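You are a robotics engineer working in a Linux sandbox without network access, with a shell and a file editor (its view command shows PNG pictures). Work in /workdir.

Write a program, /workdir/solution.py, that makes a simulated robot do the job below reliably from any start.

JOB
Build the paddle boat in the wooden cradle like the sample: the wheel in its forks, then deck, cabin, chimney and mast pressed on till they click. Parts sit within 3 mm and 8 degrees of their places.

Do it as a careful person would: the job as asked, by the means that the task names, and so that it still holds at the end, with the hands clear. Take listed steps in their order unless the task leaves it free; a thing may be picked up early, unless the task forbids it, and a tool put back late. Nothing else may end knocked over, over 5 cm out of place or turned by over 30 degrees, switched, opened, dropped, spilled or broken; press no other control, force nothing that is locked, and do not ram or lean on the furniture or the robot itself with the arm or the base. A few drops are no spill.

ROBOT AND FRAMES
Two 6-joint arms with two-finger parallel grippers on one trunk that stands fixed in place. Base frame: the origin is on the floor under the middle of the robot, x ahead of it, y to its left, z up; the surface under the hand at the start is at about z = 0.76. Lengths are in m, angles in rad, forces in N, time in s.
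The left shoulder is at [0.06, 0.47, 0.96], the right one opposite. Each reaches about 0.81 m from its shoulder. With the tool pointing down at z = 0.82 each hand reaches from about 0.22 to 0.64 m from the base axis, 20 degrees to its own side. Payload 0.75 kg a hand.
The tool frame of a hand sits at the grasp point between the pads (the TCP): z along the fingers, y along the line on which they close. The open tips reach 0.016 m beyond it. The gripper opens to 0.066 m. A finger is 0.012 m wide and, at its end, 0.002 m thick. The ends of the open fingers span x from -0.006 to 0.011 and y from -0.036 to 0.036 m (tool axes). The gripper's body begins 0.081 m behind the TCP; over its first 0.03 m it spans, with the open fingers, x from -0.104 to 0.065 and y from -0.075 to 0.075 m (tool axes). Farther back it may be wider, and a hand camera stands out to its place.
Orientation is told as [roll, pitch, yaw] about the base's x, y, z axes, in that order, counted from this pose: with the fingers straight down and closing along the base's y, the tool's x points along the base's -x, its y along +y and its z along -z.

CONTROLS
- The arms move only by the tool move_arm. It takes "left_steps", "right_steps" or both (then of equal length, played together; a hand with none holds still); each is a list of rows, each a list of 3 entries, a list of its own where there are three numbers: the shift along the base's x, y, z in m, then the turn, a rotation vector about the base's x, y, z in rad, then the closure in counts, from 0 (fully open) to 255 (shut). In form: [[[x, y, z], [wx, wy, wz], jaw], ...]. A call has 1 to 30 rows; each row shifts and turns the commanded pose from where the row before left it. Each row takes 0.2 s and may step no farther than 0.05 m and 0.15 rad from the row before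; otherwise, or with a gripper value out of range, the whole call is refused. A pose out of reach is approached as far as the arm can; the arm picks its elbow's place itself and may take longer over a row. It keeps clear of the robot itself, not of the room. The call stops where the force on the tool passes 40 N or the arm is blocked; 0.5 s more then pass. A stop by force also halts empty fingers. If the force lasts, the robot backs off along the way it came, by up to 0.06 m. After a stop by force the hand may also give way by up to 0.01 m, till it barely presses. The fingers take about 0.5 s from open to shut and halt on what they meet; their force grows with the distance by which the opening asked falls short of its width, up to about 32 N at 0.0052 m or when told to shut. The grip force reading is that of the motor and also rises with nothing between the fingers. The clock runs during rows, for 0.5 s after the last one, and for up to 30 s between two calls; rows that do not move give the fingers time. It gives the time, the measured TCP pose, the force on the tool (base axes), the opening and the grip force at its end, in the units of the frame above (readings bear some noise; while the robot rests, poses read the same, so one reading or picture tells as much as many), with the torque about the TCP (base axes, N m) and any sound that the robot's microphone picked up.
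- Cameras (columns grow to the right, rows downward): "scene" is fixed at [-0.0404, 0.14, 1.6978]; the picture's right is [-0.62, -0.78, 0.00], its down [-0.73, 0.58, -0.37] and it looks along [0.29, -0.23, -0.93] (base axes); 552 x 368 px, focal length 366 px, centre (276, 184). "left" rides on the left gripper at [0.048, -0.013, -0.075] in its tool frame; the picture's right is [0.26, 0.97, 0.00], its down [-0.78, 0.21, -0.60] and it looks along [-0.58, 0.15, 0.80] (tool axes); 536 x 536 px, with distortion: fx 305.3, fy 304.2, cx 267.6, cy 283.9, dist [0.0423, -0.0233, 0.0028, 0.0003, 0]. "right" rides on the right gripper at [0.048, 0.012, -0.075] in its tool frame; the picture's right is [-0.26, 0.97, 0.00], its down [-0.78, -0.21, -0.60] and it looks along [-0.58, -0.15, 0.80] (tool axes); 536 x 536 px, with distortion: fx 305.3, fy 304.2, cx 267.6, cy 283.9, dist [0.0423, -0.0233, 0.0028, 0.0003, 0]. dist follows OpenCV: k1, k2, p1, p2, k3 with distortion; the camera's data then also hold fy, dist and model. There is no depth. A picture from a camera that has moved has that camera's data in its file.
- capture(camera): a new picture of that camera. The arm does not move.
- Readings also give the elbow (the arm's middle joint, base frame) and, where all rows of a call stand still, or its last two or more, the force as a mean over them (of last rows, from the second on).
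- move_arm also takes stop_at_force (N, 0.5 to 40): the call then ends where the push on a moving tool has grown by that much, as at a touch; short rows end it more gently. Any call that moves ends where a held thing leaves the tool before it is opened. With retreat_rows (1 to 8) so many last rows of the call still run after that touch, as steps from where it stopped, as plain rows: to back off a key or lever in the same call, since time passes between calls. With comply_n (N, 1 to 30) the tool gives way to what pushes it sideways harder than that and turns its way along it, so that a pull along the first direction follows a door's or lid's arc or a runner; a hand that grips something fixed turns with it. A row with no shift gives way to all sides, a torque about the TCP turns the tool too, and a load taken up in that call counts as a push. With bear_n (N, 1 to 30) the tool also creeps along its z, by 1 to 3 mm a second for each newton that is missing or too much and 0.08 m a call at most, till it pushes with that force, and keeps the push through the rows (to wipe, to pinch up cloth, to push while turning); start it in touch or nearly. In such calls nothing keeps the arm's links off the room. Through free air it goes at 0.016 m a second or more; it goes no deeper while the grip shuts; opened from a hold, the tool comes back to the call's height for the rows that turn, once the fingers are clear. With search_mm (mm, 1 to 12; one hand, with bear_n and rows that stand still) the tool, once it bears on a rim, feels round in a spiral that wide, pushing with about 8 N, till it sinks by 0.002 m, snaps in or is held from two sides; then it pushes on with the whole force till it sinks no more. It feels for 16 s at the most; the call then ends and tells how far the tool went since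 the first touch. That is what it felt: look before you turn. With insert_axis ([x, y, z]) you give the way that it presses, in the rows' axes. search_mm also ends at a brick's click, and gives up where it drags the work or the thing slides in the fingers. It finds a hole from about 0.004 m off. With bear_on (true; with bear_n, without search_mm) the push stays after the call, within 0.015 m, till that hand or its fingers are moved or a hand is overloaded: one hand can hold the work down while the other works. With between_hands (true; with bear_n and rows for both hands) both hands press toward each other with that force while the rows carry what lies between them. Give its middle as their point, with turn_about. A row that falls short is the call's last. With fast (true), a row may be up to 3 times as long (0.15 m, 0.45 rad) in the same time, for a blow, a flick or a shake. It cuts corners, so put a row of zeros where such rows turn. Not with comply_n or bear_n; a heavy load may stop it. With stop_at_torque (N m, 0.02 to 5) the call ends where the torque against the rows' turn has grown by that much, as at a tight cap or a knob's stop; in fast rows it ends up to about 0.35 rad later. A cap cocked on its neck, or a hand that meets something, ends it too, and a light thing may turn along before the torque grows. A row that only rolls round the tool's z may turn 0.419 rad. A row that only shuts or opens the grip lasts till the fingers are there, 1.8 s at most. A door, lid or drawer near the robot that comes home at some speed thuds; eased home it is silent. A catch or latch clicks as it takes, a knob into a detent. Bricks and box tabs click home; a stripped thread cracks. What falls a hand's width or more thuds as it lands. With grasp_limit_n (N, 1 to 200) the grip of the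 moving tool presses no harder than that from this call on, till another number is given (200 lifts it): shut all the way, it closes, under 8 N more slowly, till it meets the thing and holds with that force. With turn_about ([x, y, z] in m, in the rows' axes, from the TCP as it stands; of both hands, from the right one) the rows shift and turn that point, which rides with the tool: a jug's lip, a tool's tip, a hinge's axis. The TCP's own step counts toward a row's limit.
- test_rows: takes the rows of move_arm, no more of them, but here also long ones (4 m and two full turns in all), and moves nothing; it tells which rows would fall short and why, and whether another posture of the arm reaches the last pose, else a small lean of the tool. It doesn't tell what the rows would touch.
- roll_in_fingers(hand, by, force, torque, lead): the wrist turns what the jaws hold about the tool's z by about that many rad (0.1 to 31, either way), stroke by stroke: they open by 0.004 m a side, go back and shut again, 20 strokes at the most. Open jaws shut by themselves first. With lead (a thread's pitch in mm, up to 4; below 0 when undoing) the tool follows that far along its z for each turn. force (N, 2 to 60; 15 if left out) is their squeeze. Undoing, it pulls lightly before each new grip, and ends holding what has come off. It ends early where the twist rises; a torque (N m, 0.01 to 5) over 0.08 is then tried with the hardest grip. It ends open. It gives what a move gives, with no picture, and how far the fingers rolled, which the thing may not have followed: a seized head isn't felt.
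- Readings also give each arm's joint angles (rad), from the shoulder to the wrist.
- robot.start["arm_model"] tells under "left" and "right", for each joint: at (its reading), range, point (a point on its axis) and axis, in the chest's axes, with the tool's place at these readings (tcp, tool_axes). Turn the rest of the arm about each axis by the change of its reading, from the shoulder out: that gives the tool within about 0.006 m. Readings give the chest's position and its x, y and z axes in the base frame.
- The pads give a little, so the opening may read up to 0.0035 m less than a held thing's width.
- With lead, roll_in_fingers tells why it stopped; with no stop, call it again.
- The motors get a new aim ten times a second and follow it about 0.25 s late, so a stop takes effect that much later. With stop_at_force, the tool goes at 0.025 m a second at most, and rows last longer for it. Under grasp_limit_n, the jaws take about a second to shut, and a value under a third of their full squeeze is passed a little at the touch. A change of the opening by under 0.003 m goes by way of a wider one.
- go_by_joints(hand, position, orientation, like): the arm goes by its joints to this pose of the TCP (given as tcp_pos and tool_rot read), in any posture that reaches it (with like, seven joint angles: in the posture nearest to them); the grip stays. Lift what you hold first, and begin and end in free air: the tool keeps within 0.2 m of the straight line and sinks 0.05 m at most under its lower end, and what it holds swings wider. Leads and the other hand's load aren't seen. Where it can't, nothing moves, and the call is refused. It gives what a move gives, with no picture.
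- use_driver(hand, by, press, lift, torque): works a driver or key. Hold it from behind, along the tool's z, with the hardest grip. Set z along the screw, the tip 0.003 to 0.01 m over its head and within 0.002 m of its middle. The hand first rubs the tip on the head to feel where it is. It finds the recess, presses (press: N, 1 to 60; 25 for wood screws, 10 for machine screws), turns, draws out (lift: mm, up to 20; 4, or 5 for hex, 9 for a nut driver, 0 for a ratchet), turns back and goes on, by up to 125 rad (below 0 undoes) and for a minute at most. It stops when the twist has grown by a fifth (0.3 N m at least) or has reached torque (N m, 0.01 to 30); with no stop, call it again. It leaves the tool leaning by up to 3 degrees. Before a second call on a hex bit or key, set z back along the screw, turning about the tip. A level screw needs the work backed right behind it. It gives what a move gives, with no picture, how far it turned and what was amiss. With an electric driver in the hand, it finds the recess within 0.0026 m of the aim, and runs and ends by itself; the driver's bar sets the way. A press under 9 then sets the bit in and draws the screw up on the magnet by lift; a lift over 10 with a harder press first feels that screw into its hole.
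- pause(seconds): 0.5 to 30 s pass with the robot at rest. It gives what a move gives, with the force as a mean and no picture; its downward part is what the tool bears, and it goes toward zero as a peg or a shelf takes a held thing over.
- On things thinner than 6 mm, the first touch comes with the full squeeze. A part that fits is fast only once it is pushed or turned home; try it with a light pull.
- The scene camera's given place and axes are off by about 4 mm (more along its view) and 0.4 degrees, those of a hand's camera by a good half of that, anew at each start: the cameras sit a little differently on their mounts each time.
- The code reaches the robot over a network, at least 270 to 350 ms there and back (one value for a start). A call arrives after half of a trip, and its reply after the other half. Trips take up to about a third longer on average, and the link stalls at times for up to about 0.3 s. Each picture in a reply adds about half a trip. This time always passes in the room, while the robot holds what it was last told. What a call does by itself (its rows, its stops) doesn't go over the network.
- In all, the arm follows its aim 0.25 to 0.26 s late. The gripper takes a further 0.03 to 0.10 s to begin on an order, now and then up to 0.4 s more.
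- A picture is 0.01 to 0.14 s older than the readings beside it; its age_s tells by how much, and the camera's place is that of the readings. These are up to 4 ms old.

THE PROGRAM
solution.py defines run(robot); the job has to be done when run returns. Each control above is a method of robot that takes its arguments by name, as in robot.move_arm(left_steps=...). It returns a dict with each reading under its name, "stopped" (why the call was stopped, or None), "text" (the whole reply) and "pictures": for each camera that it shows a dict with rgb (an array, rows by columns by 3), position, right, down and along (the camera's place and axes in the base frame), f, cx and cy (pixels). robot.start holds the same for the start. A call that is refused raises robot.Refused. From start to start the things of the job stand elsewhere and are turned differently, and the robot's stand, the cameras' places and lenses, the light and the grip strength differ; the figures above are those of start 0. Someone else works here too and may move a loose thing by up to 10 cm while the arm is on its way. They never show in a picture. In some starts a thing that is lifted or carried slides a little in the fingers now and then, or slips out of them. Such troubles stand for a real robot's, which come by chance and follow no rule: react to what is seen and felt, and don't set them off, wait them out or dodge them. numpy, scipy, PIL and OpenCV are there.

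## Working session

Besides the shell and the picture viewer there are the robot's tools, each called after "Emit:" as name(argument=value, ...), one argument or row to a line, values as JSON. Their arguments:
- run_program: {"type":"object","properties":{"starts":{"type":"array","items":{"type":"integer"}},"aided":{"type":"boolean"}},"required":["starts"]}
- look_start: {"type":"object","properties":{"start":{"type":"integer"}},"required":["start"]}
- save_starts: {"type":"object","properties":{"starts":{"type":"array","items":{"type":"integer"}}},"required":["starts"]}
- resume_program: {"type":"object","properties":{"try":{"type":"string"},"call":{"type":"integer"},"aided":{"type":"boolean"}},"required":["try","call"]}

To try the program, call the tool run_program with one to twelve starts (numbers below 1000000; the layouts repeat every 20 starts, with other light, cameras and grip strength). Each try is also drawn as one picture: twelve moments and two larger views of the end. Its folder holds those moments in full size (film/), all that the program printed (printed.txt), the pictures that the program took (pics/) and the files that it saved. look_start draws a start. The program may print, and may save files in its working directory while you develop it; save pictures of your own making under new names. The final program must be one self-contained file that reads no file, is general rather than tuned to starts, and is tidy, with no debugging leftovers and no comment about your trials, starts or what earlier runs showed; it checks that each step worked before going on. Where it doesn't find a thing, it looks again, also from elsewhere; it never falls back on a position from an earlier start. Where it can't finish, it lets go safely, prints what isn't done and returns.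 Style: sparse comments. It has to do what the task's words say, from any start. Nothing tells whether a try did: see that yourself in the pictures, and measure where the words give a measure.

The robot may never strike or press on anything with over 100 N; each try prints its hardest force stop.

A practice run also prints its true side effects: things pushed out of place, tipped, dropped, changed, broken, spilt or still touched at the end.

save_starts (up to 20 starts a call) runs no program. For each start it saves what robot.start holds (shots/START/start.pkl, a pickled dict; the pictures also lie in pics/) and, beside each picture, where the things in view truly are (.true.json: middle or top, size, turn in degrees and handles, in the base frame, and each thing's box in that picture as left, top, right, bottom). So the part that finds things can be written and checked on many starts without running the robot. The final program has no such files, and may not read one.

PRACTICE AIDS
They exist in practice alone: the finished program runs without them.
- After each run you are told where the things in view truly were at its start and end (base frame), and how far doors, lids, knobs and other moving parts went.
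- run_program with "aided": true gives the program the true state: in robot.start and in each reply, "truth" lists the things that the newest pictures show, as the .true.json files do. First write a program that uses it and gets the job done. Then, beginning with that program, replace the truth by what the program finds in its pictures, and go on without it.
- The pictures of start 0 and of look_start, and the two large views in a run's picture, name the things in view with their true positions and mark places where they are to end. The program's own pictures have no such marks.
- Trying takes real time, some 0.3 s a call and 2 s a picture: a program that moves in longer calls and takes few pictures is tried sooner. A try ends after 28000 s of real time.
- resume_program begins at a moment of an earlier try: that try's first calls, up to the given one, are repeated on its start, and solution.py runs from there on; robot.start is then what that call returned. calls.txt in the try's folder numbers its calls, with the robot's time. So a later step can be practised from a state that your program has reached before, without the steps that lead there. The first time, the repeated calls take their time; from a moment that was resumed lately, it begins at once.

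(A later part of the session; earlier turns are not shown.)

```bash
cd /workdir && sed -n 1,420p solution.py
```

```text
"""Builds the paddle boat in its cradle. Lengths are in mm, poses are 4 x 4 matrices."""
import copy
import functools
import itertools

import cv2
import numpy as np
from scipy.spatial import ConvexHull
from scipy.spatial.transform import Rotation

cv2.setNumThreads(1)
ORIGIN, UP = np.zeros(3), np.array([0.0, 0.0, 1.0])
DEG = np.pi / 180


# ---------------------------------------------------------------- poses

def rot(v):
    return cv2.Rodrigues(np.asarray(v, float))[0]


def rotvec(R):
    return Rotation.from_matrix(R[:3, :3]).as_rotvec()


def rot_x(a):
    return rot([a, 0, 0])


def rot_y(a):
    return rot([0, a, 0])


def rot_z(a):
    return rot([0, 0, a])


def pose(R=None, p=(0, 0, 0)):
    T = np.eye(4)
    if R is not None:
        T[:3, :3] = R
    T[:3, 3] = p
    return T


def shift(x=0.0, y=0.0, z=0.0):
    return pose(None, (x, y, z))


def inv(T):
    return pose(T[:3, :3].T, -T[:3, :3].T @ T[:3, 3])


def apply(T, P):
    return np.asarray(P, float) @ T[:3, :3].T + T[:3, 3]


def unit(v):
    v = np.asarray(v, float)
    return v / np.maximum(np.linalg.norm(v, axis=-1, keepdims=True), 1e-12)


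def norm(v):
    return float(np.linalg.norm(v))


def wrap(a):
    return (a + np.pi) % (2 * np.pi) - np.pi


def heading(T):
    return float(np.arctan2(T[1, 0], T[0, 0]))


def angle_between(a, b):
    return float(np.arccos(np.clip(unit(a) @ unit(b), -1, 1)))


def cross(a, b):
    return np.array([a[1] * b[2] - a[2] * b[1], a[2] * b[0] - a[0] * b[2], a[0] * b[1] - a[1] * b[0]])


def turn_about(axis, a, b):
    """The angle about the axis from a to b."""
    return float(np.arctan2(axis @ cross(a, b), a @ b - (a @ axis) * (b @ axis)))


def turn_onto(a, b):
    """The least rotation that takes direction a to direction b."""
    axis = np.cross(a, b)
    if norm(axis) < 1e-9:
        axis = np.cross(a, [0.3, 0.5, 0.8])
    return rot(unit(axis) * angle_between(a, b))


def nudged(T, d):
    """T shifted by d[:3] and turned about its own origin by d[3:], in the outer frame's axes."""
    return pose(rot(d[3:6]) @ T[:3, :3], T[:3, 3] + d[:3])


def gap(A, B):
    """The nudge that takes B to A."""
    return np.r_[A[:3, 3] - B[:3, 3], rotvec(A[:3, :3] @ B[:3, :3].T)]


def both_ways(T):
    """Takes nudges from the axes of T to the outer ones."""
    return np.kron(np.eye(2), T[:3, :3])


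def lever(r):
    """Takes a nudge about one point to the nudge about a point r from it."""
    out = np.eye(6)
    out[:3, 3:] = np.cross(r, np.eye(3))
    return out


def firmness(shifts, degrees):
    """The inverse covariance of a pose that is known to within these amounts."""
    return np.diag(np.r_[np.ones(3) * shifts, np.ones(3) * degrees * DEG] ** -2.0)


# ---------------------------------------------------------------- shapes

class Solid:
    """A convex piece of a part, with its sharp edges."""

    def __init__(self, corners, colour, edges=None):
        self.corners = np.asarray(corners, float)
        self.colour = colour
        self.cone, self.bevel = None, 0.0
        eq = ConvexHull(self.corners).equations
        self.planes = eq[np.unique(np.round(eq, 4) + 0.0, axis=0, return_index=True)[1]]
        self.edges = np.zeros((0, 2, 3)) if edges is None else np.asarray(edges, float)

    def moved(self, T):
        out = rounded(Solid(apply(T, self.corners), self.colour, apply(T, self.edges)), self.bevel)
        if self.cone:
            out.cone = (T @ self.cone[0],) + self.cone[1:]
        return out

    def bulges(self, points):
        """For points on the edges: the way to each from the axis of its rounding."""
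        depth, normals = points @ self.planes[:, :3].T + self.planes[:, 3], self.planes[:, :3]
        a = normals[depth.argmax(1)]
        b = normals[np.where(a @ normals.T < 0.9, depth, -1e6).argmax(1)]
        return self.bevel * (a + b) / np.maximum(1 + (a * b).sum(1), 0.3)[:, None]


def rounded(solid, radius):
    solid.bevel = radius
    return solid


def loop_edges(ring):
    return np.stack([ring, np.roll(ring, -1, 0)], 1)


def loft(lower, upper, colour):
    lower, upper = np.asarray(lower, float), np.asarray(upper, float)
    edges = np.concatenate([loop_edges(lower), loop_edges(upper), np.stack([lower, upper], 1)])
    return Solid(np.r_[lower, upper], colour, edges)


def at_height(outline, z):
    return np.c_[np.asarray(outline, float), np.full(len(outline), float(z))]


def prism(outline, z0, z1, colour):
    return loft(at_height(outline, z0), at_height(outline, z1), colour)


def rectangle(x0, x1, y0, y1):
    return np.array([[x0, y0], [x1, y0], [x1, y1], [x0, y1]], float)


def inset(outline, d):
    along = unit(np.roll(outline, -1, 0) - outline)
    after = np.c_[-along[:, 1], along[:, 0]]
    before = np.roll(after, 1, 0)
    return outline + d * (after + before) / (1 + (after * before).sum(1))[:, None]


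def box(x0, x1, y0, y1, z0, z1, colour):
    return prism(rectangle(x0, x1, y0, y1), z0, z1, colour)


def circle(r, x=0.0, y=0.0, n=24):
    a = np.arange(n) * 2 * np.pi / n
    return np.c_[x + r * np.cos(a), y + r * np.sin(a)]


def ring_edges(r, z, x=0.0, y=0.0, n=24):
    return loop_edges(at_height(circle(r / np.cos(np.pi / n), x, y, n), z))


def cylinder(r, z0, z1, colour, r1=None):
    r1 = r if r1 is None else r1
    n = 32 if r > 12 else 20
    corners = np.r_[at_height(circle(r, n=16), z0), at_height(circle(r1, n=16), z1)]
    out = Solid(corners, colour, np.r_[ring_edges(r, z0, n=n), ring_edges(r1, z1, n=n)])
    out.cone = (np.eye(4), r, z0, r1, z1)
    return out


def blank(solid):
    """The solid without edges: it hides what is behind it, but is not sought in pictures."""
    return Solid(solid.corners, solid.colour)


class Shape:
    """A union of convex solids with marks (flat edges on its faces), sampled along its edges."""

    def __init__(self, solids, marks=(), step=2.0):
        self.solids, self.marks, self.step = list(solids), list(marks), step
        most = max(len(s.planes) for s in self.solids)
        self.planes = np.array([np.r_[s.planes, np.repeat(s.planes[:1], most - len(s.planes), 0)]
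                                for s in self.solids], np.float32)
        self.corners = np.concatenate([s.corners for s in self.solids])
        self.low, self.high = self.corners.min(0), self.corners.max(0)
        self.middle = (self.low + self.high) / 2
        self.radius = float(np.linalg.norm(self.corners - self.middle, axis=1).max())
        groups = [(s.edges, s.colour) for s in self.solids] + self.marks
        edges = np.concatenate([e for e, _ in groups])
        length = np.linalg.norm(edges[:, 1] - edges[:, 0], axis=1)
        counts = np.maximum(1, np.round(length / step)).astype(int)
        index = np.repeat(np.arange(len(edges)), counts)
        share = np.concatenate([(np.arange(c) + 0.5) / c for c in counts])[:, None]
        points = edges[index, 0] * (1 - share) + edges[index, 1] * share
        along = unit(edges[index, 1] - edges[index, 0])
        colour = np.concatenate([[c] * len(e) for e, c in groups])[index]
        owner = np.repeat(np.arange(len(groups)), [len(e) for e, _ in groups])[index]
        filled = self.filled(points, along)
        keep = (owner >= len(self.solids)) | (filled < 0.47) | ((filled > 0.6) & (filled < 0.9))
        bulge, bevel = np.zeros_like(points), np.zeros(len(points))
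        for k, s in enumerate(self.solids):
            own = (owner == k) & (filled < 0.47)
            bulge[own], bevel[own] = s.bulges(points[own]), s.bevel
        self.points, self.along, self.colour, self.bulge, self.bevel = (
            a[keep] for a in (points, along, colour, bulge, bevel))
        self.cones = [s for s in self.solids if s.cone]
        self.cone_counts = [max(1, int(abs(s.cone[4] - s.cone[2]) / step * 1.3)) for s in self.cones]
        spots = np.concatenate([self.corners] + [self.samples(eye)[0] for eye in 1000 * np.eye(3)])
        self.spots = spots[np.unique(np.round(spots / 4), axis=0, return_index=True)[1]]

    def depth(self, P):
        """About how far each point lies outside the shape; below zero within it."""
        P = np.asarray(P, np.float32)
        return ((self.planes[..., :3] @ P.T) + self.planes[..., 3:]).max(1).min(0)

    def filled(self, points, along):
        """The share of a small ring round each edge point that lies within the shape."""
        a = unit(np.cross(along, [0.31, 0.53, 0.79]))
        b = np.cross(along, a)
        turns = (np.arange(24) + 0.37) * np.pi / 12
        return np.mean([self.depth(points + 0.6 * (np.cos(t) * a + np.sin(t) * b)) < 0.02 for t in turns], 0)

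    def samples(self, eye):
        """Points on the edges and on the round pieces' outlines as seen from eye."""
        points, along, colour = [self.points], [self.along], [self.colour]
        for s, n in zip(self.cones, self.cone_counts):
            T, r0, z0, r1, z1 = s.cone
            e = apply(inv(T), eye)
            share = (np.arange(n) + 0.5) / n
            reach = (r0 + (r1 - r0) * (e[2] - z0) / (z1 - z0)) / max(np.hypot(e[0], e[1]), 1e-6)
            for side in (-1, 1):
                a = np.arctan2(e[1], e[0]) + side * np.arccos(np.clip(reach, -1, 1))
                d = np.array([np.cos(a), np.sin(a), 0])
                p0, p1 = apply(T, d * r0 + UP * z0), apply(T, d * r1 + UP * z1)
                points.append(p0 + share[:, None] * (p1 - p0))
                along.append(np.tile(unit(p1 - p0), (n, 1)))
                colour.append(np.full(n, s.colour))
        return np.concatenate(points), np.concatenate(along), np.concatenate(colour)

    def rounding(self, eye, count):
        """How the rounding of the edges shifts the samples' outline as seen from eye."""
        across = unit(np.cross(self.along, self.points - eye))
        out = (self.bulge * across).sum(1)
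        shifts = -across * (np.sign(out) * np.maximum(np.abs(out) - self.bevel, 0))[:, None]
        return np.r_[shifts, np.zeros((count - len(shifts), 3))]

    def first_hit(self, eye, targets, shrink=0.0):
        """For rays from eye: the share of the way to each target at which the shape is met, and its solid."""
        d = (targets - eye).astype(np.float32)
        start = (self.planes[..., :3] @ eye.astype(np.float32) + self.planes[..., 3] + shrink)[..., None]
        rate = self.planes[..., :3] @ d.T
        rate[np.abs(rate) < 1e-6] = 1e-6
        t = -start / rate
        enter = np.where(rate < 0, t, 0).max(1)
        leave = np.where(rate > 0, t, 1e6).min(1)
        enter[enter >= leave] = np.inf
        return enter.min(0), enter.argmin(0)

    def moved(self, T):
        return [s.moved(T) for s in self.solids], [(apply(T, e), c) for e, c in self.marks]


def distance(a, A, b, B):
    """About how far apart two shapes are at these poses; zero where they overlap, and rough from 30 on."""
    rough = norm(apply(A, a.middle) - apply(B, b.middle)) - a.radius - b.radius
    if rough > 30:
        return rough
    least, T = 30.0, inv(B) @ A
    for first, second, T in ((a, b, T), (b, a, inv(T))):
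        P = apply(T, first.spots)
        P = P[((P > second.low - least) & (P < second.high + least)).all(1)]
        if len(P):
            least = min(least, max(float(second.depth(P).min()), 0.0))
    return least


def joined(items, step=2.0):
    """One shape of several, each given with its pose."""
    solids, marks = [], []
    for shape, T in items:
        s, m = shape.moved(T)
        solids += s
        marks += m
    return Shape(solids, marks, step)


# ---------------------------------------------------------------- the things

RED, GREEN, YELLOW, BLUE, ORANGE, PURPLE, WOOD, BLACK = range(8)
# hue, its spread below and above, least saturation
HUES = {RED: (0, 22, 10, 0.25), GREEN: (133, 33, 28, 0.22), YELLOW: (47, 7, 19, 0.33), BLUE: (218, 17, 20, 0.24),
        ORANGE: (19, 8, 6, 0.27), PURPLE: (272, 25, 28, 0.2), WOOD: (33, 8, 8, 0.28)}
TABLE = 760.0
PLATE = 10.0
# The boat's frame: x towards the bow, origin in the middle of the hull's bottom.
OUTLINE = np.array([[-40.4, -27], [34.7, -27], [61, -17.8], [79.5, 0], [61, 17.8], [34.7, 27], [-40.4, 27]])
RIM, DECK_TOP, SLOT_X, SLOT_Z = 27.8, 33.7, -63.6, 18.7
CHIMNEY_X, CABIN_X, MAST_X = -25.5, 10.65, 48.8


def hull_shape():
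    inner = inset(OUTLINE, 2.65)
    solids = [loft(at_height(inset(OUTLINE, 3.15), 0), at_height(OUTLINE, 5.3), RED)]
    solids += [prism([OUTLINE[k - 1], OUTLINE[k], inner[k], inner[k - 1]], 5.3, RIM, RED) for k in range(7)]
    for y0, y1 in ((27, 21.25), (-27, -21.25)):
        solids.append(box(-79.5, -40.4, y0, y1, 8.0, SLOT_Z, RED))
        for end, way in ((-79.5, -1), (-40.4, 1)):
            x = SLOT_X + 3.4 * way
            side = [(end, SLOT_Z), (x, SLOT_Z), (x, RIM - 1.6), (x + 1.6 * way, RIM), (end, RIM)]
            solids.append(loft([(x, y0, z) for x, z in side], [(x, y1, z) for x, z in side], RED))
    return Shape(solids, step=2.5)


def deck_shape():
    plug = inset(OUTLINE, 3.0)
    solids = [prism(OUTLINE, -5.3, 0, YELLOW), prism(plug, -10.6, -5.3, YELLOW),
              loft(at_height(inset(OUTLINE, 5.1), -12.7), at_height(plug, -10.6), YELLOW),
              box(-79.5, -40.4, 21.3, 27, -5.3, 0, YELLOW), box(-79.5, -40.4, -27, -21.3, -5.3, 0, YELLOW)]
    socket = at_height(rectangle(CABIN_X - 10.76, CABIN_X + 10.76, -8.66, 8.66), 0)
    holes = [ring_edges(4.6, 0, CHIMNEY_X), ring_edges(3.6, 0, MAST_X), loop_edges(socket)]
    return Shape(solids, [(edges, YELLOW) for edges in holes], step=2.5)


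def wheel_shape():
    solids = [blank(cylinder(16.8, -15.3, 15.3, GREEN))]
    for s in (1, -1):
        solids += [cylinder(19.1, s * 15.3, s * 17.3, GREEN), cylinder(6.4, s * 17.3, s * 19.9, GREEN),
                   cylinder(2.4, s * 19.9, s * 28, GREEN)]
    return Shape(solids, step=1.5)


def cabin_shape():
    plug, windows = rectangle(-10.1, 10.1, -8.2, 8.2), []
    for k, s in itertools.product(range(4), (1, -1)):
        out, half = ((18, 15.8), (15.8, 18))[k % 2]
        a, b, low, high = 0.178 * half, 0.855 * half, 8.3, 20.0
        lines = [[(out, s * (a + 2), z), (out, s * (b - 2), z)] for z in (low, high)]
        lines += [[(out, s * y, low + 2), (out, s * y, high - 2)] for y in (a, b)]
        windows.append((np.array(lines) @ rot_z(k * np.pi / 2).T, BLUE))
    return Shape([rounded(box(-18, 18, -15.8, 15.8, 0, 26.9, BLUE), 0.8),
                  rounded(box(-20, 20, -18, 18, 26.9, 29.5, BLUE), 0.8),
                  prism(plug, -3.8, 0, BLUE),
                  loft(at_height(inset(plug, 1.5), -5.8), at_height(plug, -3.8), BLUE)], windows, 1.5)


def chimney_shape():
    return Shape([cylinder(8.75, 0, 30.3, ORANGE), cylinder(9.3, 30.3, 38.3, BLACK),
                  cylinder(3.4, -5.5, 0, ORANGE)], step=1.2)


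def mast_shape():
    flag = [(0, 36.6), (-26.2, 47.6), (0, 58.6)]
    return Shape([cylinder(3.2, 2.7, 60.4, PURPLE), cylinder(5.5, 0, 2.7, PURPLE), cylinder(2.6, -5.5, 0, PURPLE),
                  loft([(x, -0.8, z) for x, z in flag], [(x, 0.8, z) for x, z in flag], PURPLE)], step=1.2)


def cradle_shape():
    def post(x, y, degrees, half):
        side = [(0, 0), (8.7, 0), (8.7, 14.1), (4.5, 14.1), (0, 9.6)]
        solid = loft([(u, -half, z) for u, z in side], [(u, half, z) for u, z in side], WOOD)
        return solid.moved(pose(rot_z(degrees * DEG), (x, y, 0)))

    solids, marks = [box(-95.3, 99.1, -44.8, 44.8, -PLATE, 0, WOOD)], []
    for s in (1, -1):
        solids += [post(-31.6, s * 27.9, s * 90, 6.8), post(26.3, s * 27.9, s * 90, 6.8),
                   post(-80.5, s * 24, 180, 4.85), post(70.5, s * 9.6, s * 47, 5.8)]
        marks += [(ring_edges(3.2, 0.3, x, s * y, 12), WOOD) for x, y in ((-60.3, 37), (86.8, 35))]
    return Shape(solids, marks, step=2.5)


def rack_shape():
    holes = [(ring_edges(4.5, 0, -25.1), WOOD), (ring_edges(3.6, 0, 25.1), WOOD)]
    return Shape([box(-45.1, 45.1, -17.9, 17.9, -13.6, 0, WOOD)], holes, step=2.5)


def finger_solids(width):
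    """The fingers in the hand's frame, whose origin lies between their tips."""
    solids = []
    for s in (1, -1):
        tip, near, far = s * width / 2, s * (width / 2 + 6), s * (width / 2 + 28.6)
        wedge = loft(at_height(rectangle(-26.8, 17.2, near, far), -61.3),
                     at_height(rectangle(-4.95, 5, tip, tip + s * 1.8), 0), BLACK)
        wedge.edges = wedge.edges[4:]
        knuckle = cylinder(8, 2.8, 23.5, BLACK).moved(pose(rot_x(-s * np.pi / 2), (23, near, -73)))
        solids += [wedge, blank(knuckle), blank(box(-28, 24, near + 2.5 * s, far, -97, -61.3, BLACK))]
```

```bash
cd /workdir && cp solution.py keep/final060.py 2>/dev/null || (mkdir -p keep && cp solution.py keep/final060.py); ls keep; md5sum solution.py
```

```text
final048.py
final060.py
src020
src031
src032
src033
src034
src041
src043
src048
src052
src055
src056pre
src058
9dae777ff65ecd1394ded9d338de4500  solution.py
```

Emit:
run_program(
  starts=[7000,7001,7002,7003,7004,7005,7006,7007,7008,7009],
  aided=false,
)

```text
start 7000: the program ran to its end; ended at 712 s after 317 calls; force stops 0; side effects: none; picture: runs/060_start7000/film.png
truly, at the start (base frame, m): red hull middle [0.299, 0.206, 0.774], turned 160.0 degrees; green paddle wheel middle [0.333, 0.11, 0.779], turned -103.0 degrees; yellow deck middle [0.279, -0.256, 0.766], turned -104.0 degrees; blue cabin middle [0.375, -0.176, 0.778], turned -107.0 degrees; orange chimney middle [0.363, -0.305, 0.782], turned 139.0 degrees; purple mast middle [0.349, -0.118, 0.774], turned 103.0 degrees; glued sample boat middle [0.452, 0.026, 0.817], turned -90.0 degrees; kitchen scale tare button middle [0.469, -0.305, 0.779], slid to -0.0 (shut 0.0, open 0.002); marker pen middle [0.505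, 0.05, 0.769], turned -78.0 degrees; kitchen scale middle [0.555, -0.25, 0.769], turned -90.0 degrees; olive towel middle [0.645, 0.149, 0.781]; sealer timer middle [0.677, -0.167, 0.79], turned to -51.4 degrees (shut -120.0, open 120.0); sealer arm middle [0.829, -0.18, 0.898], turned to -20.0 degrees (shut -20.0, open 0.0)
truly, at the end (base frame, m): red hull middle [0.324, -0.035, 0.784], turned -90.0 degrees; green paddle wheel middle [0.323, 0.028, 0.791], turned -89.0 degrees; yellow deck middle [0.324, -0.035, 0.798], turned -89.0 degrees; blue cabin middle [0.325, -0.046, 0.816], turned -89.0 degrees; orange chimney middle [0.324, -0.01, 0.82], turned 129.0 degrees; purple mast middle [0.324, -0.074, 0.831], turned 92.0 degrees; kitchen scale tare button middle [0.469, -0.305, 0.779], slid to -0.0 (shut 0.0, open 0.002); kitchen scale middle [0.555, -0.25, 0.769], turned -90.0 degrees
truly, parts that move: kitchen scale tare button slides from 0 (shut) to 2 (open) mm: -0 at the start, -0 to -0 on the way, -0 at the end; sealer timer turns from -120 (shut) to 120 (open) degrees: -51.4 at the start, -51.4 to -51.4 on the way, -51.4 at the end; sealer arm turns from -20 (shut) to 0 (open) degrees: -20 at the start, -20 to -20 on the way, -20 at the end
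The boat is built.

start 7001: the program ran to its end; ended at 682 s after 302 calls; force stops 0; side effects: none; picture: runs/060_start7001/film.png
truly, at the start (base frame, m): red hull middle [0.393, 0.327, 0.774], turned -9.0 degrees; green paddle wheel middle [0.471, 0.204, 0.779], turned -105.0 degrees; yellow deck middle [0.415, -0.221, 0.766], turned 169.0 degrees; blue cabin middle [0.471, -0.088, 0.778], turned -14.0 degrees; orange chimney middle [0.582, -0.024, 0.782], turned -106.0 degrees; purple mast middle [0.438, 0.009, 0.774], turned -126.0 degrees; glued sample boat middle [0.552, 0.126, 0.817], turned -90.0 degrees; kitchen scale tare button middle [0.569, -0.205, 0.779], slid to -0.0 (shut 0.0, open 0.002); marker pen middle [0.605, 0.15, 0.769], turned -78.0 degrees; kitchen scale middle [0.655, -0.15, 0.769], turned -90.0 degrees
truly, at the end (base frame, m): red hull middle [0.425, 0.063, 0.784], turned -90.0 degrees; green paddle wheel middle [0.423, 0.126, 0.791], turned -90.0 degrees; yellow deck middle [0.425, 0.063, 0.798], turned -90.0 degrees; blue cabin middle [0.425, 0.053, 0.816], turned 90.0 degrees; orange chimney middle [0.425, 0.089, 0.82], turned -167.0 degrees; purple mast middle [0.425, 0.025, 0.831], turned 89.0 degrees; kitchen scale tare button middle [0.569, -0.205, 0.779], slid to -0.0 (shut 0.0, open 0.002); glued sample boat middle [0.552, 0.126, 0.817], turned -90.0 degrees
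truly, parts that move: kitchen scale tare button slides from 0 (shut) to 2 (open) mm: -0 at the start, -0 to -0 on the way, -0 at the end; sealer timer turns from -120 (shut) to 120 (open) degrees: -51.4 at the start, -51.4 to -51.4 on the way, -51.4 at the end; sealer arm turns from -20 (shut) to 0 (open) degrees: -20 at the start, -20 to -20 on the way, -20 at the end; tool cupboard door turns from 0 (shut) to 108 (open) degrees: 0 at the start, 0 to 0 on the way, 0 at the end
The boat is built.

start 7002: the program ran to its end; ended at 702 s after 320 calls; force stops 0; side effects: none; picture: runs/060_start7002/film.png
truly, at the start (base frame, m): red hull middle [0.36, 0.297, 0.774], turned -84.0 degrees; green paddle wheel middle [0.457, 0.207, 0.779], turned -70.0 degrees; yellow deck middle [0.34, -0.164, 0.766], turned -93.0 degrees; blue cabin middle [0.435, -0.24, 0.778], turned 68.0 degrees; orange chimney middle [0.424, -0.074, 0.782], turned -146.0 degrees; purple mast middle [0.436, -0.153, 0.764], turned -70.0 degrees; kitchen scale tare button middle [0.569, -0.205, 0.779], slid to -0.0 (shut 0.0, open 0.002); glued sample boat middle [0.552, 0.126, 0.817], turned -90.0 degrees; marker pen middle [0.605, 0.15, 0.769], turned -78.0 degrees; kitchen scale middle [0.655, -0.15, 0.769], turned -90.0 degrees
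truly, at the end (base frame, m): red hull middle [0.425, 0.065, 0.784], turned -90.0 degrees; green paddle wheel middle [0.424, 0.128, 0.791], turned -90.0 degrees; yellow deck middle [0.425, 0.065, 0.798], turned -90.0 degrees; blue cabin middle [0.424, 0.055, 0.816], turned 90.0 degrees; orange chimney middle [0.425, 0.091, 0.82], turned 166.0 degrees; purple mast middle [0.424, 0.027, 0.831], turned 89.0 degrees; kitchen scale tare button middle [0.569, -0.205, 0.779], slid to -0.0 (shut 0.0, open 0.002); glued sample boat middle [0.552, 0.126, 0.817], turned -90.0 degrees
truly, parts that move: kitchen scale tare button slides from 0 (shut) to 2 (open) mm: -0 at the start, -0 to -0 on the way, -0 at the end; sealer timer turns from -120 (shut) to 120 (open) degrees: -51.4 at the start, -51.4 to -51.4 on the way, -51.4 at the end
The boat is built.

start 7003: the program ran to its end; ended at 853 s after 389 calls; force stops 0; side effects: none; picture: runs/060_start7003/film.png
truly, at the start (base frame, m): red hull middle [0.369, 0.31, 0.774], turned 168.0 degrees; green paddle wheel middle [0.32, 0.146, 0.779], turned -71.0 degrees; yellow deck middle [0.285, -0.199, 0.766], turned -90.0 degrees; blue cabin middle [0.399, -0.274, 0.778], turned 35.0 degrees; orange chimney middle [0.369, 0.055, 0.792], turned -83.0 degrees; purple mast middle [0.428, -0.016, 0.77], turned 0.0 degrees; glued sample boat middle [0.502, 0.076, 0.817], turned -90.0 degrees; marker pen middle [0.555, 0.1, 0.769], turned -78.0 degrees; olive towel middle [0.695, 0.199, 0.781]; kitchen scale tare button middle [0.519, -0.255, 0.779], slid to -0.0 (shut 0.0, open 0.002); kitchen scale middle [0.605, -0.2, 0.769], turned -90.0 degrees
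truly, at the end (base frame, m): red hull middle [0.374, 0.015, 0.784], turned -90.0 degrees; green paddle wheel middle [0.373, 0.079, 0.791], turned -90.0 degrees; yellow deck middle [0.374, 0.015, 0.798], turned -90.0 degrees; blue cabin middle [0.374, 0.005, 0.816], turned 90.0 degrees; orange chimney middle [0.374, 0.041, 0.82], turned 174.0 degrees; purple mast middle [0.374, -0.023, 0.831], turned 91.0 degrees; kitchen scale tare button middle [0.519, -0.255, 0.779], slid to -0.0 (shut 0.0, open 0.002); kitchen scale middle [0.605, -0.2, 0.769], turned -90.0 degrees; glued sample boat middle [0.502, 0.076, 0.817], turned -90.0 degrees
truly, parts that move: kitchen scale tare button slides from 0 (shut) to 2 (open) mm: -0 at the start, -0 to -0 on the way, -0 at the end; sealer timer turns from -120 (shut) to 120 (open) degrees: -51.4 at the start, -51.4 to -51.4 on the way, -51.4 at the end; sealer arm turns from -20 (shut) to 0 (open) degrees: -20 at the start, -20 to -20 on the way, -20 at the end
the wheel does not sit in its place
The boat is built.

start 7004: the program ran to its end; ended at 715 s after 315 calls; force stops 0; side effects: none; picture: runs/060_start7004/film.png
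truly, at the start (base frame, m): red hull middle [0.337, 0.387, 0.774], turned -60.0 degrees; green paddle wheel middle [0.423, 0.248, 0.779], turned -90.0 degrees; yellow deck middle [0.372, -0.047, 0.766], turned 23.0 degrees; blue cabin middle [0.478, 0.054, 0.778], turned 74.0 degrees; orange chimney middle [0.309, -0.148, 0.782], turned -84.0 degrees; purple mast middle [0.376, 0.074, 0.774], turned -41.0 degrees; kitchen scale tare button middle [0.519, -0.155, 0.779], slid to -0.0 (shut 0.0, open 0.002); glued sample boat middle [0.502, 0.176, 0.817], turned -90.0 degrees; marker pen middle [0.555, 0.2, 0.769], turned -78.0 degrees; kitchen scale middle [0.605, -0.1, 0.769], turned -90.0 degrees; olive towel middle [0.695, 0.299, 0.781]; sealer timer middle [0.727, -0.017, 0.79], turned to -51.4 degrees (shut -120.0, open 120.0); power bank middle [0.784, 0.329, 0.768], turned -90.0 degrees
truly, at the end (base frame, m): red hull middle [0.375, 0.115, 0.784], turned -90.0 degrees; green paddle wheel middle [0.375, 0.178, 0.791], turned -90.0 degrees; yellow deck middle [0.375, 0.115, 0.798], turned -91.0 degrees; blue cabin middle [0.375, 0.104, 0.816], turned 90.0 degrees; orange chimney middle [0.376, 0.14, 0.82], turned -93.0 degrees; purple mast middle [0.375, 0.076, 0.831], turned 89.0 degrees; glued sample boat middle [0.502, 0.176, 0.817], turned -90.0 degrees; kitchen scale tare button middle [0.519, -0.155, 0.779], slid to -0.0 (shut 0.0, open 0.002); marker pen middle [0.555, 0.2, 0.769], turned -78.0 degrees
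truly, parts that move: kitchen scale tare button slides from 0 (shut) to 2 (open) mm: -0 at the start, -0 to -0 on the way, -0 at the end; sealer timer turns from -120 (shut) to 120 (open) degrees: -51.4 at the start, -51.4 to -51.4 on the way, -51.4 at the end; second stock drawer slides from 0 (shut) to 475 (open) mm: 0 at the start, 0 to 0 on the way, 0 at the end; sealer arm turns from -20 (shut) to 0 (open) degrees: -20 at the start, -20 to -20 on the way, -20 at the end
The boat is built.

start 7005: the program ran to its end; ended at 750 s after 335 calls; force stops 0; side effects: none; picture: runs/060_start7005/film.png
truly, at the start (base frame, m): red hull middle [0.43, 0.239, 0.774], turned -51.0 degrees; green paddle wheel middle [0.38, 0.11, 0.779], turned -90.0 degrees; yellow deck middle [0.252, -0.272, 0.766], turned -95.0 degrees; blue cabin middle [0.377, -0.337, 0.778], turned 45.0 degrees; orange chimney middle [0.254, 0.033, 0.782], turned 158.0 degrees; purple mast middle [0.359, -0.1, 0.772], turned 36.0 degrees; kitchen scale tare button middle [0.469, -0.305, 0.779], slid to -0.0 (shut 0.0, open 0.002); glued sample boat middle [0.452, 0.026, 0.817], turned -90.0 degrees; kitchen scale middle [0.555, -0.25, 0.769], turned -90.0 degrees; marker pen middle [0.505, 0.05, 0.769], turned -78.0 degrees; sealer timer middle [0.677, -0.167, 0.79], turned to -51.4 degrees (shut -120.0, open 120.0); olive towel middle [0.645, 0.149, 0.781]; power bank middle [0.734, 0.179, 0.768], turned -90.0 degrees; sealer arm middle [0.829, -0.18, 0.898], turned to -20.0 degrees (shut -20.0, open 0.0)
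truly, at the end (base frame, m): red hull middle [0.325, -0.035, 0.784], turned -90.0 degrees; green paddle wheel middle [0.324, 0.029, 0.791], turned -90.0 degrees; yellow deck middle [0.325, -0.035, 0.798], turned -90.0 degrees; blue cabin middle [0.325, -0.045, 0.816], turned 90.0 degrees; orange chimney middle [0.324, -0.009, 0.82], turned 148.0 degrees; purple mast middle [0.325, -0.073, 0.831], turned 91.0 degrees; kitchen scale tare button middle [0.469, -0.305, 0.779], slid to -0.0 (shut 0.0, open 0.002); kitchen scale middle [0.555, -0.25, 0.769], turned -90.0 degrees
truly, parts that move: kitchen scale tare button slides from 0 (shut) to 2 (open) mm: -0 at the start, -0 to -0 on the way, -0 at the end; sealer timer turns from -120 (shut) to 120 (open) degrees: -51.4 at the start, -51.4 to -51.4 on the way, -51.4 at the end; sealer arm turns from -20 (shut) to 0 (open) degrees: -20 at the start, -20 to -20 on the way, -20 at the end
The boat is built.

start 7006: the program ran to its end; ended at 745 s after 330 calls; force stops 0; side effects: none; picture: runs/060_start7006/film.png
truly, at the start (base frame, m): red hull middle [0.355, 0.258, 0.774], turned 20.0 degrees; green paddle wheel middle [0.409, 0.104, 0.779], turned -128.0 degrees; yellow deck middle [0.307, -0.251, 0.766], turned -101.0 degrees; blue cabin middle [0.526, -0.115, 0.778], turned -55.0 degrees; orange chimney middle [0.462, -0.193, 0.782], turned 91.0 degrees; purple mast middle [0.405, -0.159, 0.768], turned -19.0 degrees; kitchen scale tare button middle [0.519, -0.305, 0.779], slid to -0.0 (shut 0.0, open 0.002); glued sample boat middle [0.502, 0.026, 0.817], turned -90.0 degrees; kitchen scale middle [0.605, -0.25, 0.769], turned -90.0 degrees; marker pen middle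 [0.555, 0.05, 0.769], turned -78.0 degrees
truly, at the end (base frame, m): red hull middle [0.376, -0.036, 0.784], turned -90.0 degrees; green paddle wheel middle [0.374, 0.027, 0.791], turned -90.0 degrees; yellow deck middle [0.376, -0.036, 0.798], turned -90.0 degrees; blue cabin middle [0.376, -0.046, 0.816], turned -90.0 degrees; orange chimney middle [0.376, -0.01, 0.82], turned 144.0 degrees; purple mast middle [0.376, -0.074, 0.831], turned 90.0 degrees; kitchen scale tare button middle [0.519, -0.305, 0.779], slid to -0.0 (shut 0.0, open 0.002); kitchen scale middle [0.605, -0.25, 0.769], turned -90.0 degrees
truly, parts that move: kitchen scale tare button slides from 0 (shut) to 2 (open) mm: -0 at the start, -0 to -0 on the way, -0 at the end; sealer timer turns from -120 (shut) to 120 (open) degrees: -51.4 at the start, -51.4 to -51.4 on the way, -51.4 at the end; sealer arm turns from -20 (shut) to 0 (open) degrees: -20 at the start, -20 to -20 on the way, -20 at the end
the deck is not where it was
the arm was stopped: stopped in row 4 (right hand): the held thing left the tool; the commanded pose is now the measured one
The boat is built.

start 7007: the program ran to its end; ended at 650 s after 282 calls; force stops 0; side effects: none; picture: runs/060_start7007/film.png
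truly, at the start (base frame, m): red hull middle [0.475, 0.382, 0.774], turned 8.0 degrees; green paddle wheel middle [0.342, 0.257, 0.779], turned -90.0 degrees; yellow deck middle [0.327, -0.102, 0.766], turned -95.0 degrees; blue cabin middle [0.441, 0.058, 0.778], turned 80.0 degrees; orange chimney middle [0.43, -0.008, 0.782], turned -51.0 degrees; purple mast middle [0.432, -0.181, 0.764], turned -58.0 degrees; kitchen scale tare button middle [0.519, -0.155, 0.779], slid to -0.0 (shut 0.0, open 0.002); glued sample boat middle [0.502, 0.176, 0.817], turned -90.0 degrees; kitchen scale middle [0.605, -0.1, 0.769], turned -90.0 degrees; marker pen middle [0.555, 0.2, 0.769], turned -78.0 degrees; sealer timer middle [0.727, -0.016, 0.79], turned to -51.4 degrees (shut -120.0, open 120.0)
truly, at the end (base frame, m): red hull middle [0.375, 0.113, 0.784], turned -90.0 degrees; green paddle wheel middle [0.375, 0.176, 0.791], turned -90.0 degrees; yellow deck middle [0.375, 0.113, 0.798], turned -90.0 degrees; blue cabin middle [0.375, 0.103, 0.816], turned 90.0 degrees; orange chimney middle [0.376, 0.139, 0.82], turned -70.0 degrees; purple mast middle [0.375, 0.075, 0.831], turned 90.0 degrees; glued sample boat middle [0.502, 0.176, 0.817], turned -90.0 degrees; kitchen scale tare button middle [0.519, -0.155, 0.779], slid to -0.0 (shut 0.0, open 0.002); marker pen middle [0.555, 0.2, 0.769], turned -78.0 degrees
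truly, parts that move: kitchen scale tare button slides from 0 (shut) to 2 (open) mm: -0 at the start, -0 to -0 on the way, -0 at the end; sealer timer turns from -120 (shut) to 120 (open) degrees: -51.4 at the start, -51.4 to -51.4 on the way, -51.4 at the end; sealer arm turns from -20 (shut) to 0 (open) degrees: -20 at the start, -20 to -20 on the way, -20 at the end
The boat is built.

start 7008: the program ran to its end; ended at 834 s after 368 calls; force stops 0; side effects: none; picture: runs/060_start7008/film.png
truly, at the start (base frame, m): red hull middle [0.462, 0.225, 0.774], turned -179.0 degrees; green paddle wheel middle [0.377, 0.148, 0.779], turned -85.0 degrees; yellow deck middle [0.259, -0.205, 0.766], turned -93.0 degrees; blue cabin middle [0.403, -0.074, 0.778], turned 151.0 degrees; orange chimney middle [0.46, -0.062, 0.782], turned 66.0 degrees; purple mast middle [0.36, -0.127, 0.764], turned 119.0 degrees; glued sample boat middle [0.452, 0.076, 0.817], turned -90.0 degrees; marker pen middle [0.505, 0.1, 0.769], turned -78.0 degrees; kitchen scale tare button middle [0.469, -0.255, 0.779], slid to -0.0 (shut 0.0, open 0.002); kitchen scale middle [0.555, -0.2, 0.769], turned -90.0 degrees; olive towel middle [0.645, 0.199, 0.781]; sealer timer middle [0.677, -0.117, 0.79], turned to -51.4 degrees (shut -120.0, open 120.0)
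truly, at the end (base frame, m): red hull middle [0.324, 0.015, 0.784], turned -90.0 degrees; green paddle wheel middle [0.325, 0.079, 0.791], turned -90.0 degrees; yellow deck middle [0.324, 0.015, 0.798], turned -90.0 degrees; blue cabin middle [0.324, 0.005, 0.816], turned -90.0 degrees; orange chimney middle [0.324, 0.041, 0.82], turned 108.0 degrees; purple mast middle [0.324, -0.023, 0.831], turned 89.0 degrees; kitchen scale tare button middle [0.469, -0.255, 0.779], slid to -0.0 (shut 0.0, open 0.002); kitchen scale middle [0.555, -0.2, 0.769], turned -90.0 degrees; glued sample boat middle [0.452, 0.076, 0.817], turned -90.0 degrees; marker pen middle [0.505, 0.1, 0.769], turned -78.0 degrees
truly, parts that move: kitchen scale tare button slides from 0 (shut) to 2 (open) mm: -0 at the start, -0 to -0 on the way, -0 at the end; sealer timer turns from -120 (shut) to 120 (open) degrees: -51.4 at the start, -51.4 to -51.4 on the way, -51.4 at the end; sealer arm turns from -20 (shut) to 0 (open) degrees: -20 at the start, -20 to -20 on the way, -20 at the end
All parts sit in their places, but not all of them were heard to click.

start 7009: the program ran to its end; ended at 695 s after 303 calls; force stops 0; side effects: none; picture: runs/060_start7009/film.png
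truly, at the start (base frame, m): red hull middle [0.374, 0.258, 0.774], turned 154.0 degrees; green paddle wheel middle [0.353, 0.109, 0.779], turned -86.0 degrees; yellow deck middle [0.265, -0.251, 0.766], turned -90.0 degrees; blue cabin middle [0.391, -0.205, 0.778], turned 46.0 degrees; orange chimney middle [0.342, -0.154, 0.769], turned -140.0 degrees; purple mast middle [0.322, -0.081, 0.774], turned 162.0 degrees; glued sample boat middle [0.452, 0.026, 0.817], turned -90.0 degrees; marker pen middle [0.505, 0.05, 0.769], turned -78.0 degrees; kitchen scale tare button middle [0.469, -0.305, 0.779], slid to -0.0 (shut 0.0, open 0.002); olive towel middle [0.645, 0.149, 0.781]; kitchen scale middle [0.555, -0.25, 0.769], turned -90.0 degrees; sealer timer middle [0.677, -0.167, 0.79], turned to -51.4 degrees (shut -120.0, open 120.0)
truly, at the end (base frame, m): red hull middle [0.326, -0.036, 0.784], turned -90.0 degrees; green paddle wheel middle [0.326, 0.028, 0.791], turned -90.0 degrees; yellow deck middle [0.326, -0.036, 0.798], turned -90.0 degrees; blue cabin middle [0.326, -0.047, 0.816], turned 90.0 degrees; orange chimney middle [0.326, -0.011, 0.82], turned 48.0 degrees; purple mast middle [0.326, -0.075, 0.831], turned 89.0 degrees; kitchen scale tare button middle [0.469, -0.305, 0.779], slid to -0.0 (shut 0.0, open 0.002); kitchen scale middle [0.555, -0.25, 0.769], turned -90.0 degrees; top stock drawer middle [0.44, 0.53, 0.614], slid to 0.0 (shut 0.0, open 0.475)
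truly, parts that move: kitchen scale tare button slides from 0 (shut) to 2 (open) mm: -0 at the start, -0 to -0 on the way, -0 at the end; sealer timer turns from -120 (shut) to 120 (open) degrees: -51.4 at the start, -51.4 to -51.4 on the way, -51.4 at the end; top stock drawer slides from 0 (shut) to 475 (open) mm: 0 at the start, 0 to 0 on the way, 0 at the end; sealer arm turns from -20 (shut) to 0 (open) degrees: -20 at the start, -20 to -20 on the way, -20 at the end; second stock drawer slides from 0 (shut) to 475 (open) mm: 0 at the start, 0 to 0 on the way, 0 at the end
The boat is built.
```

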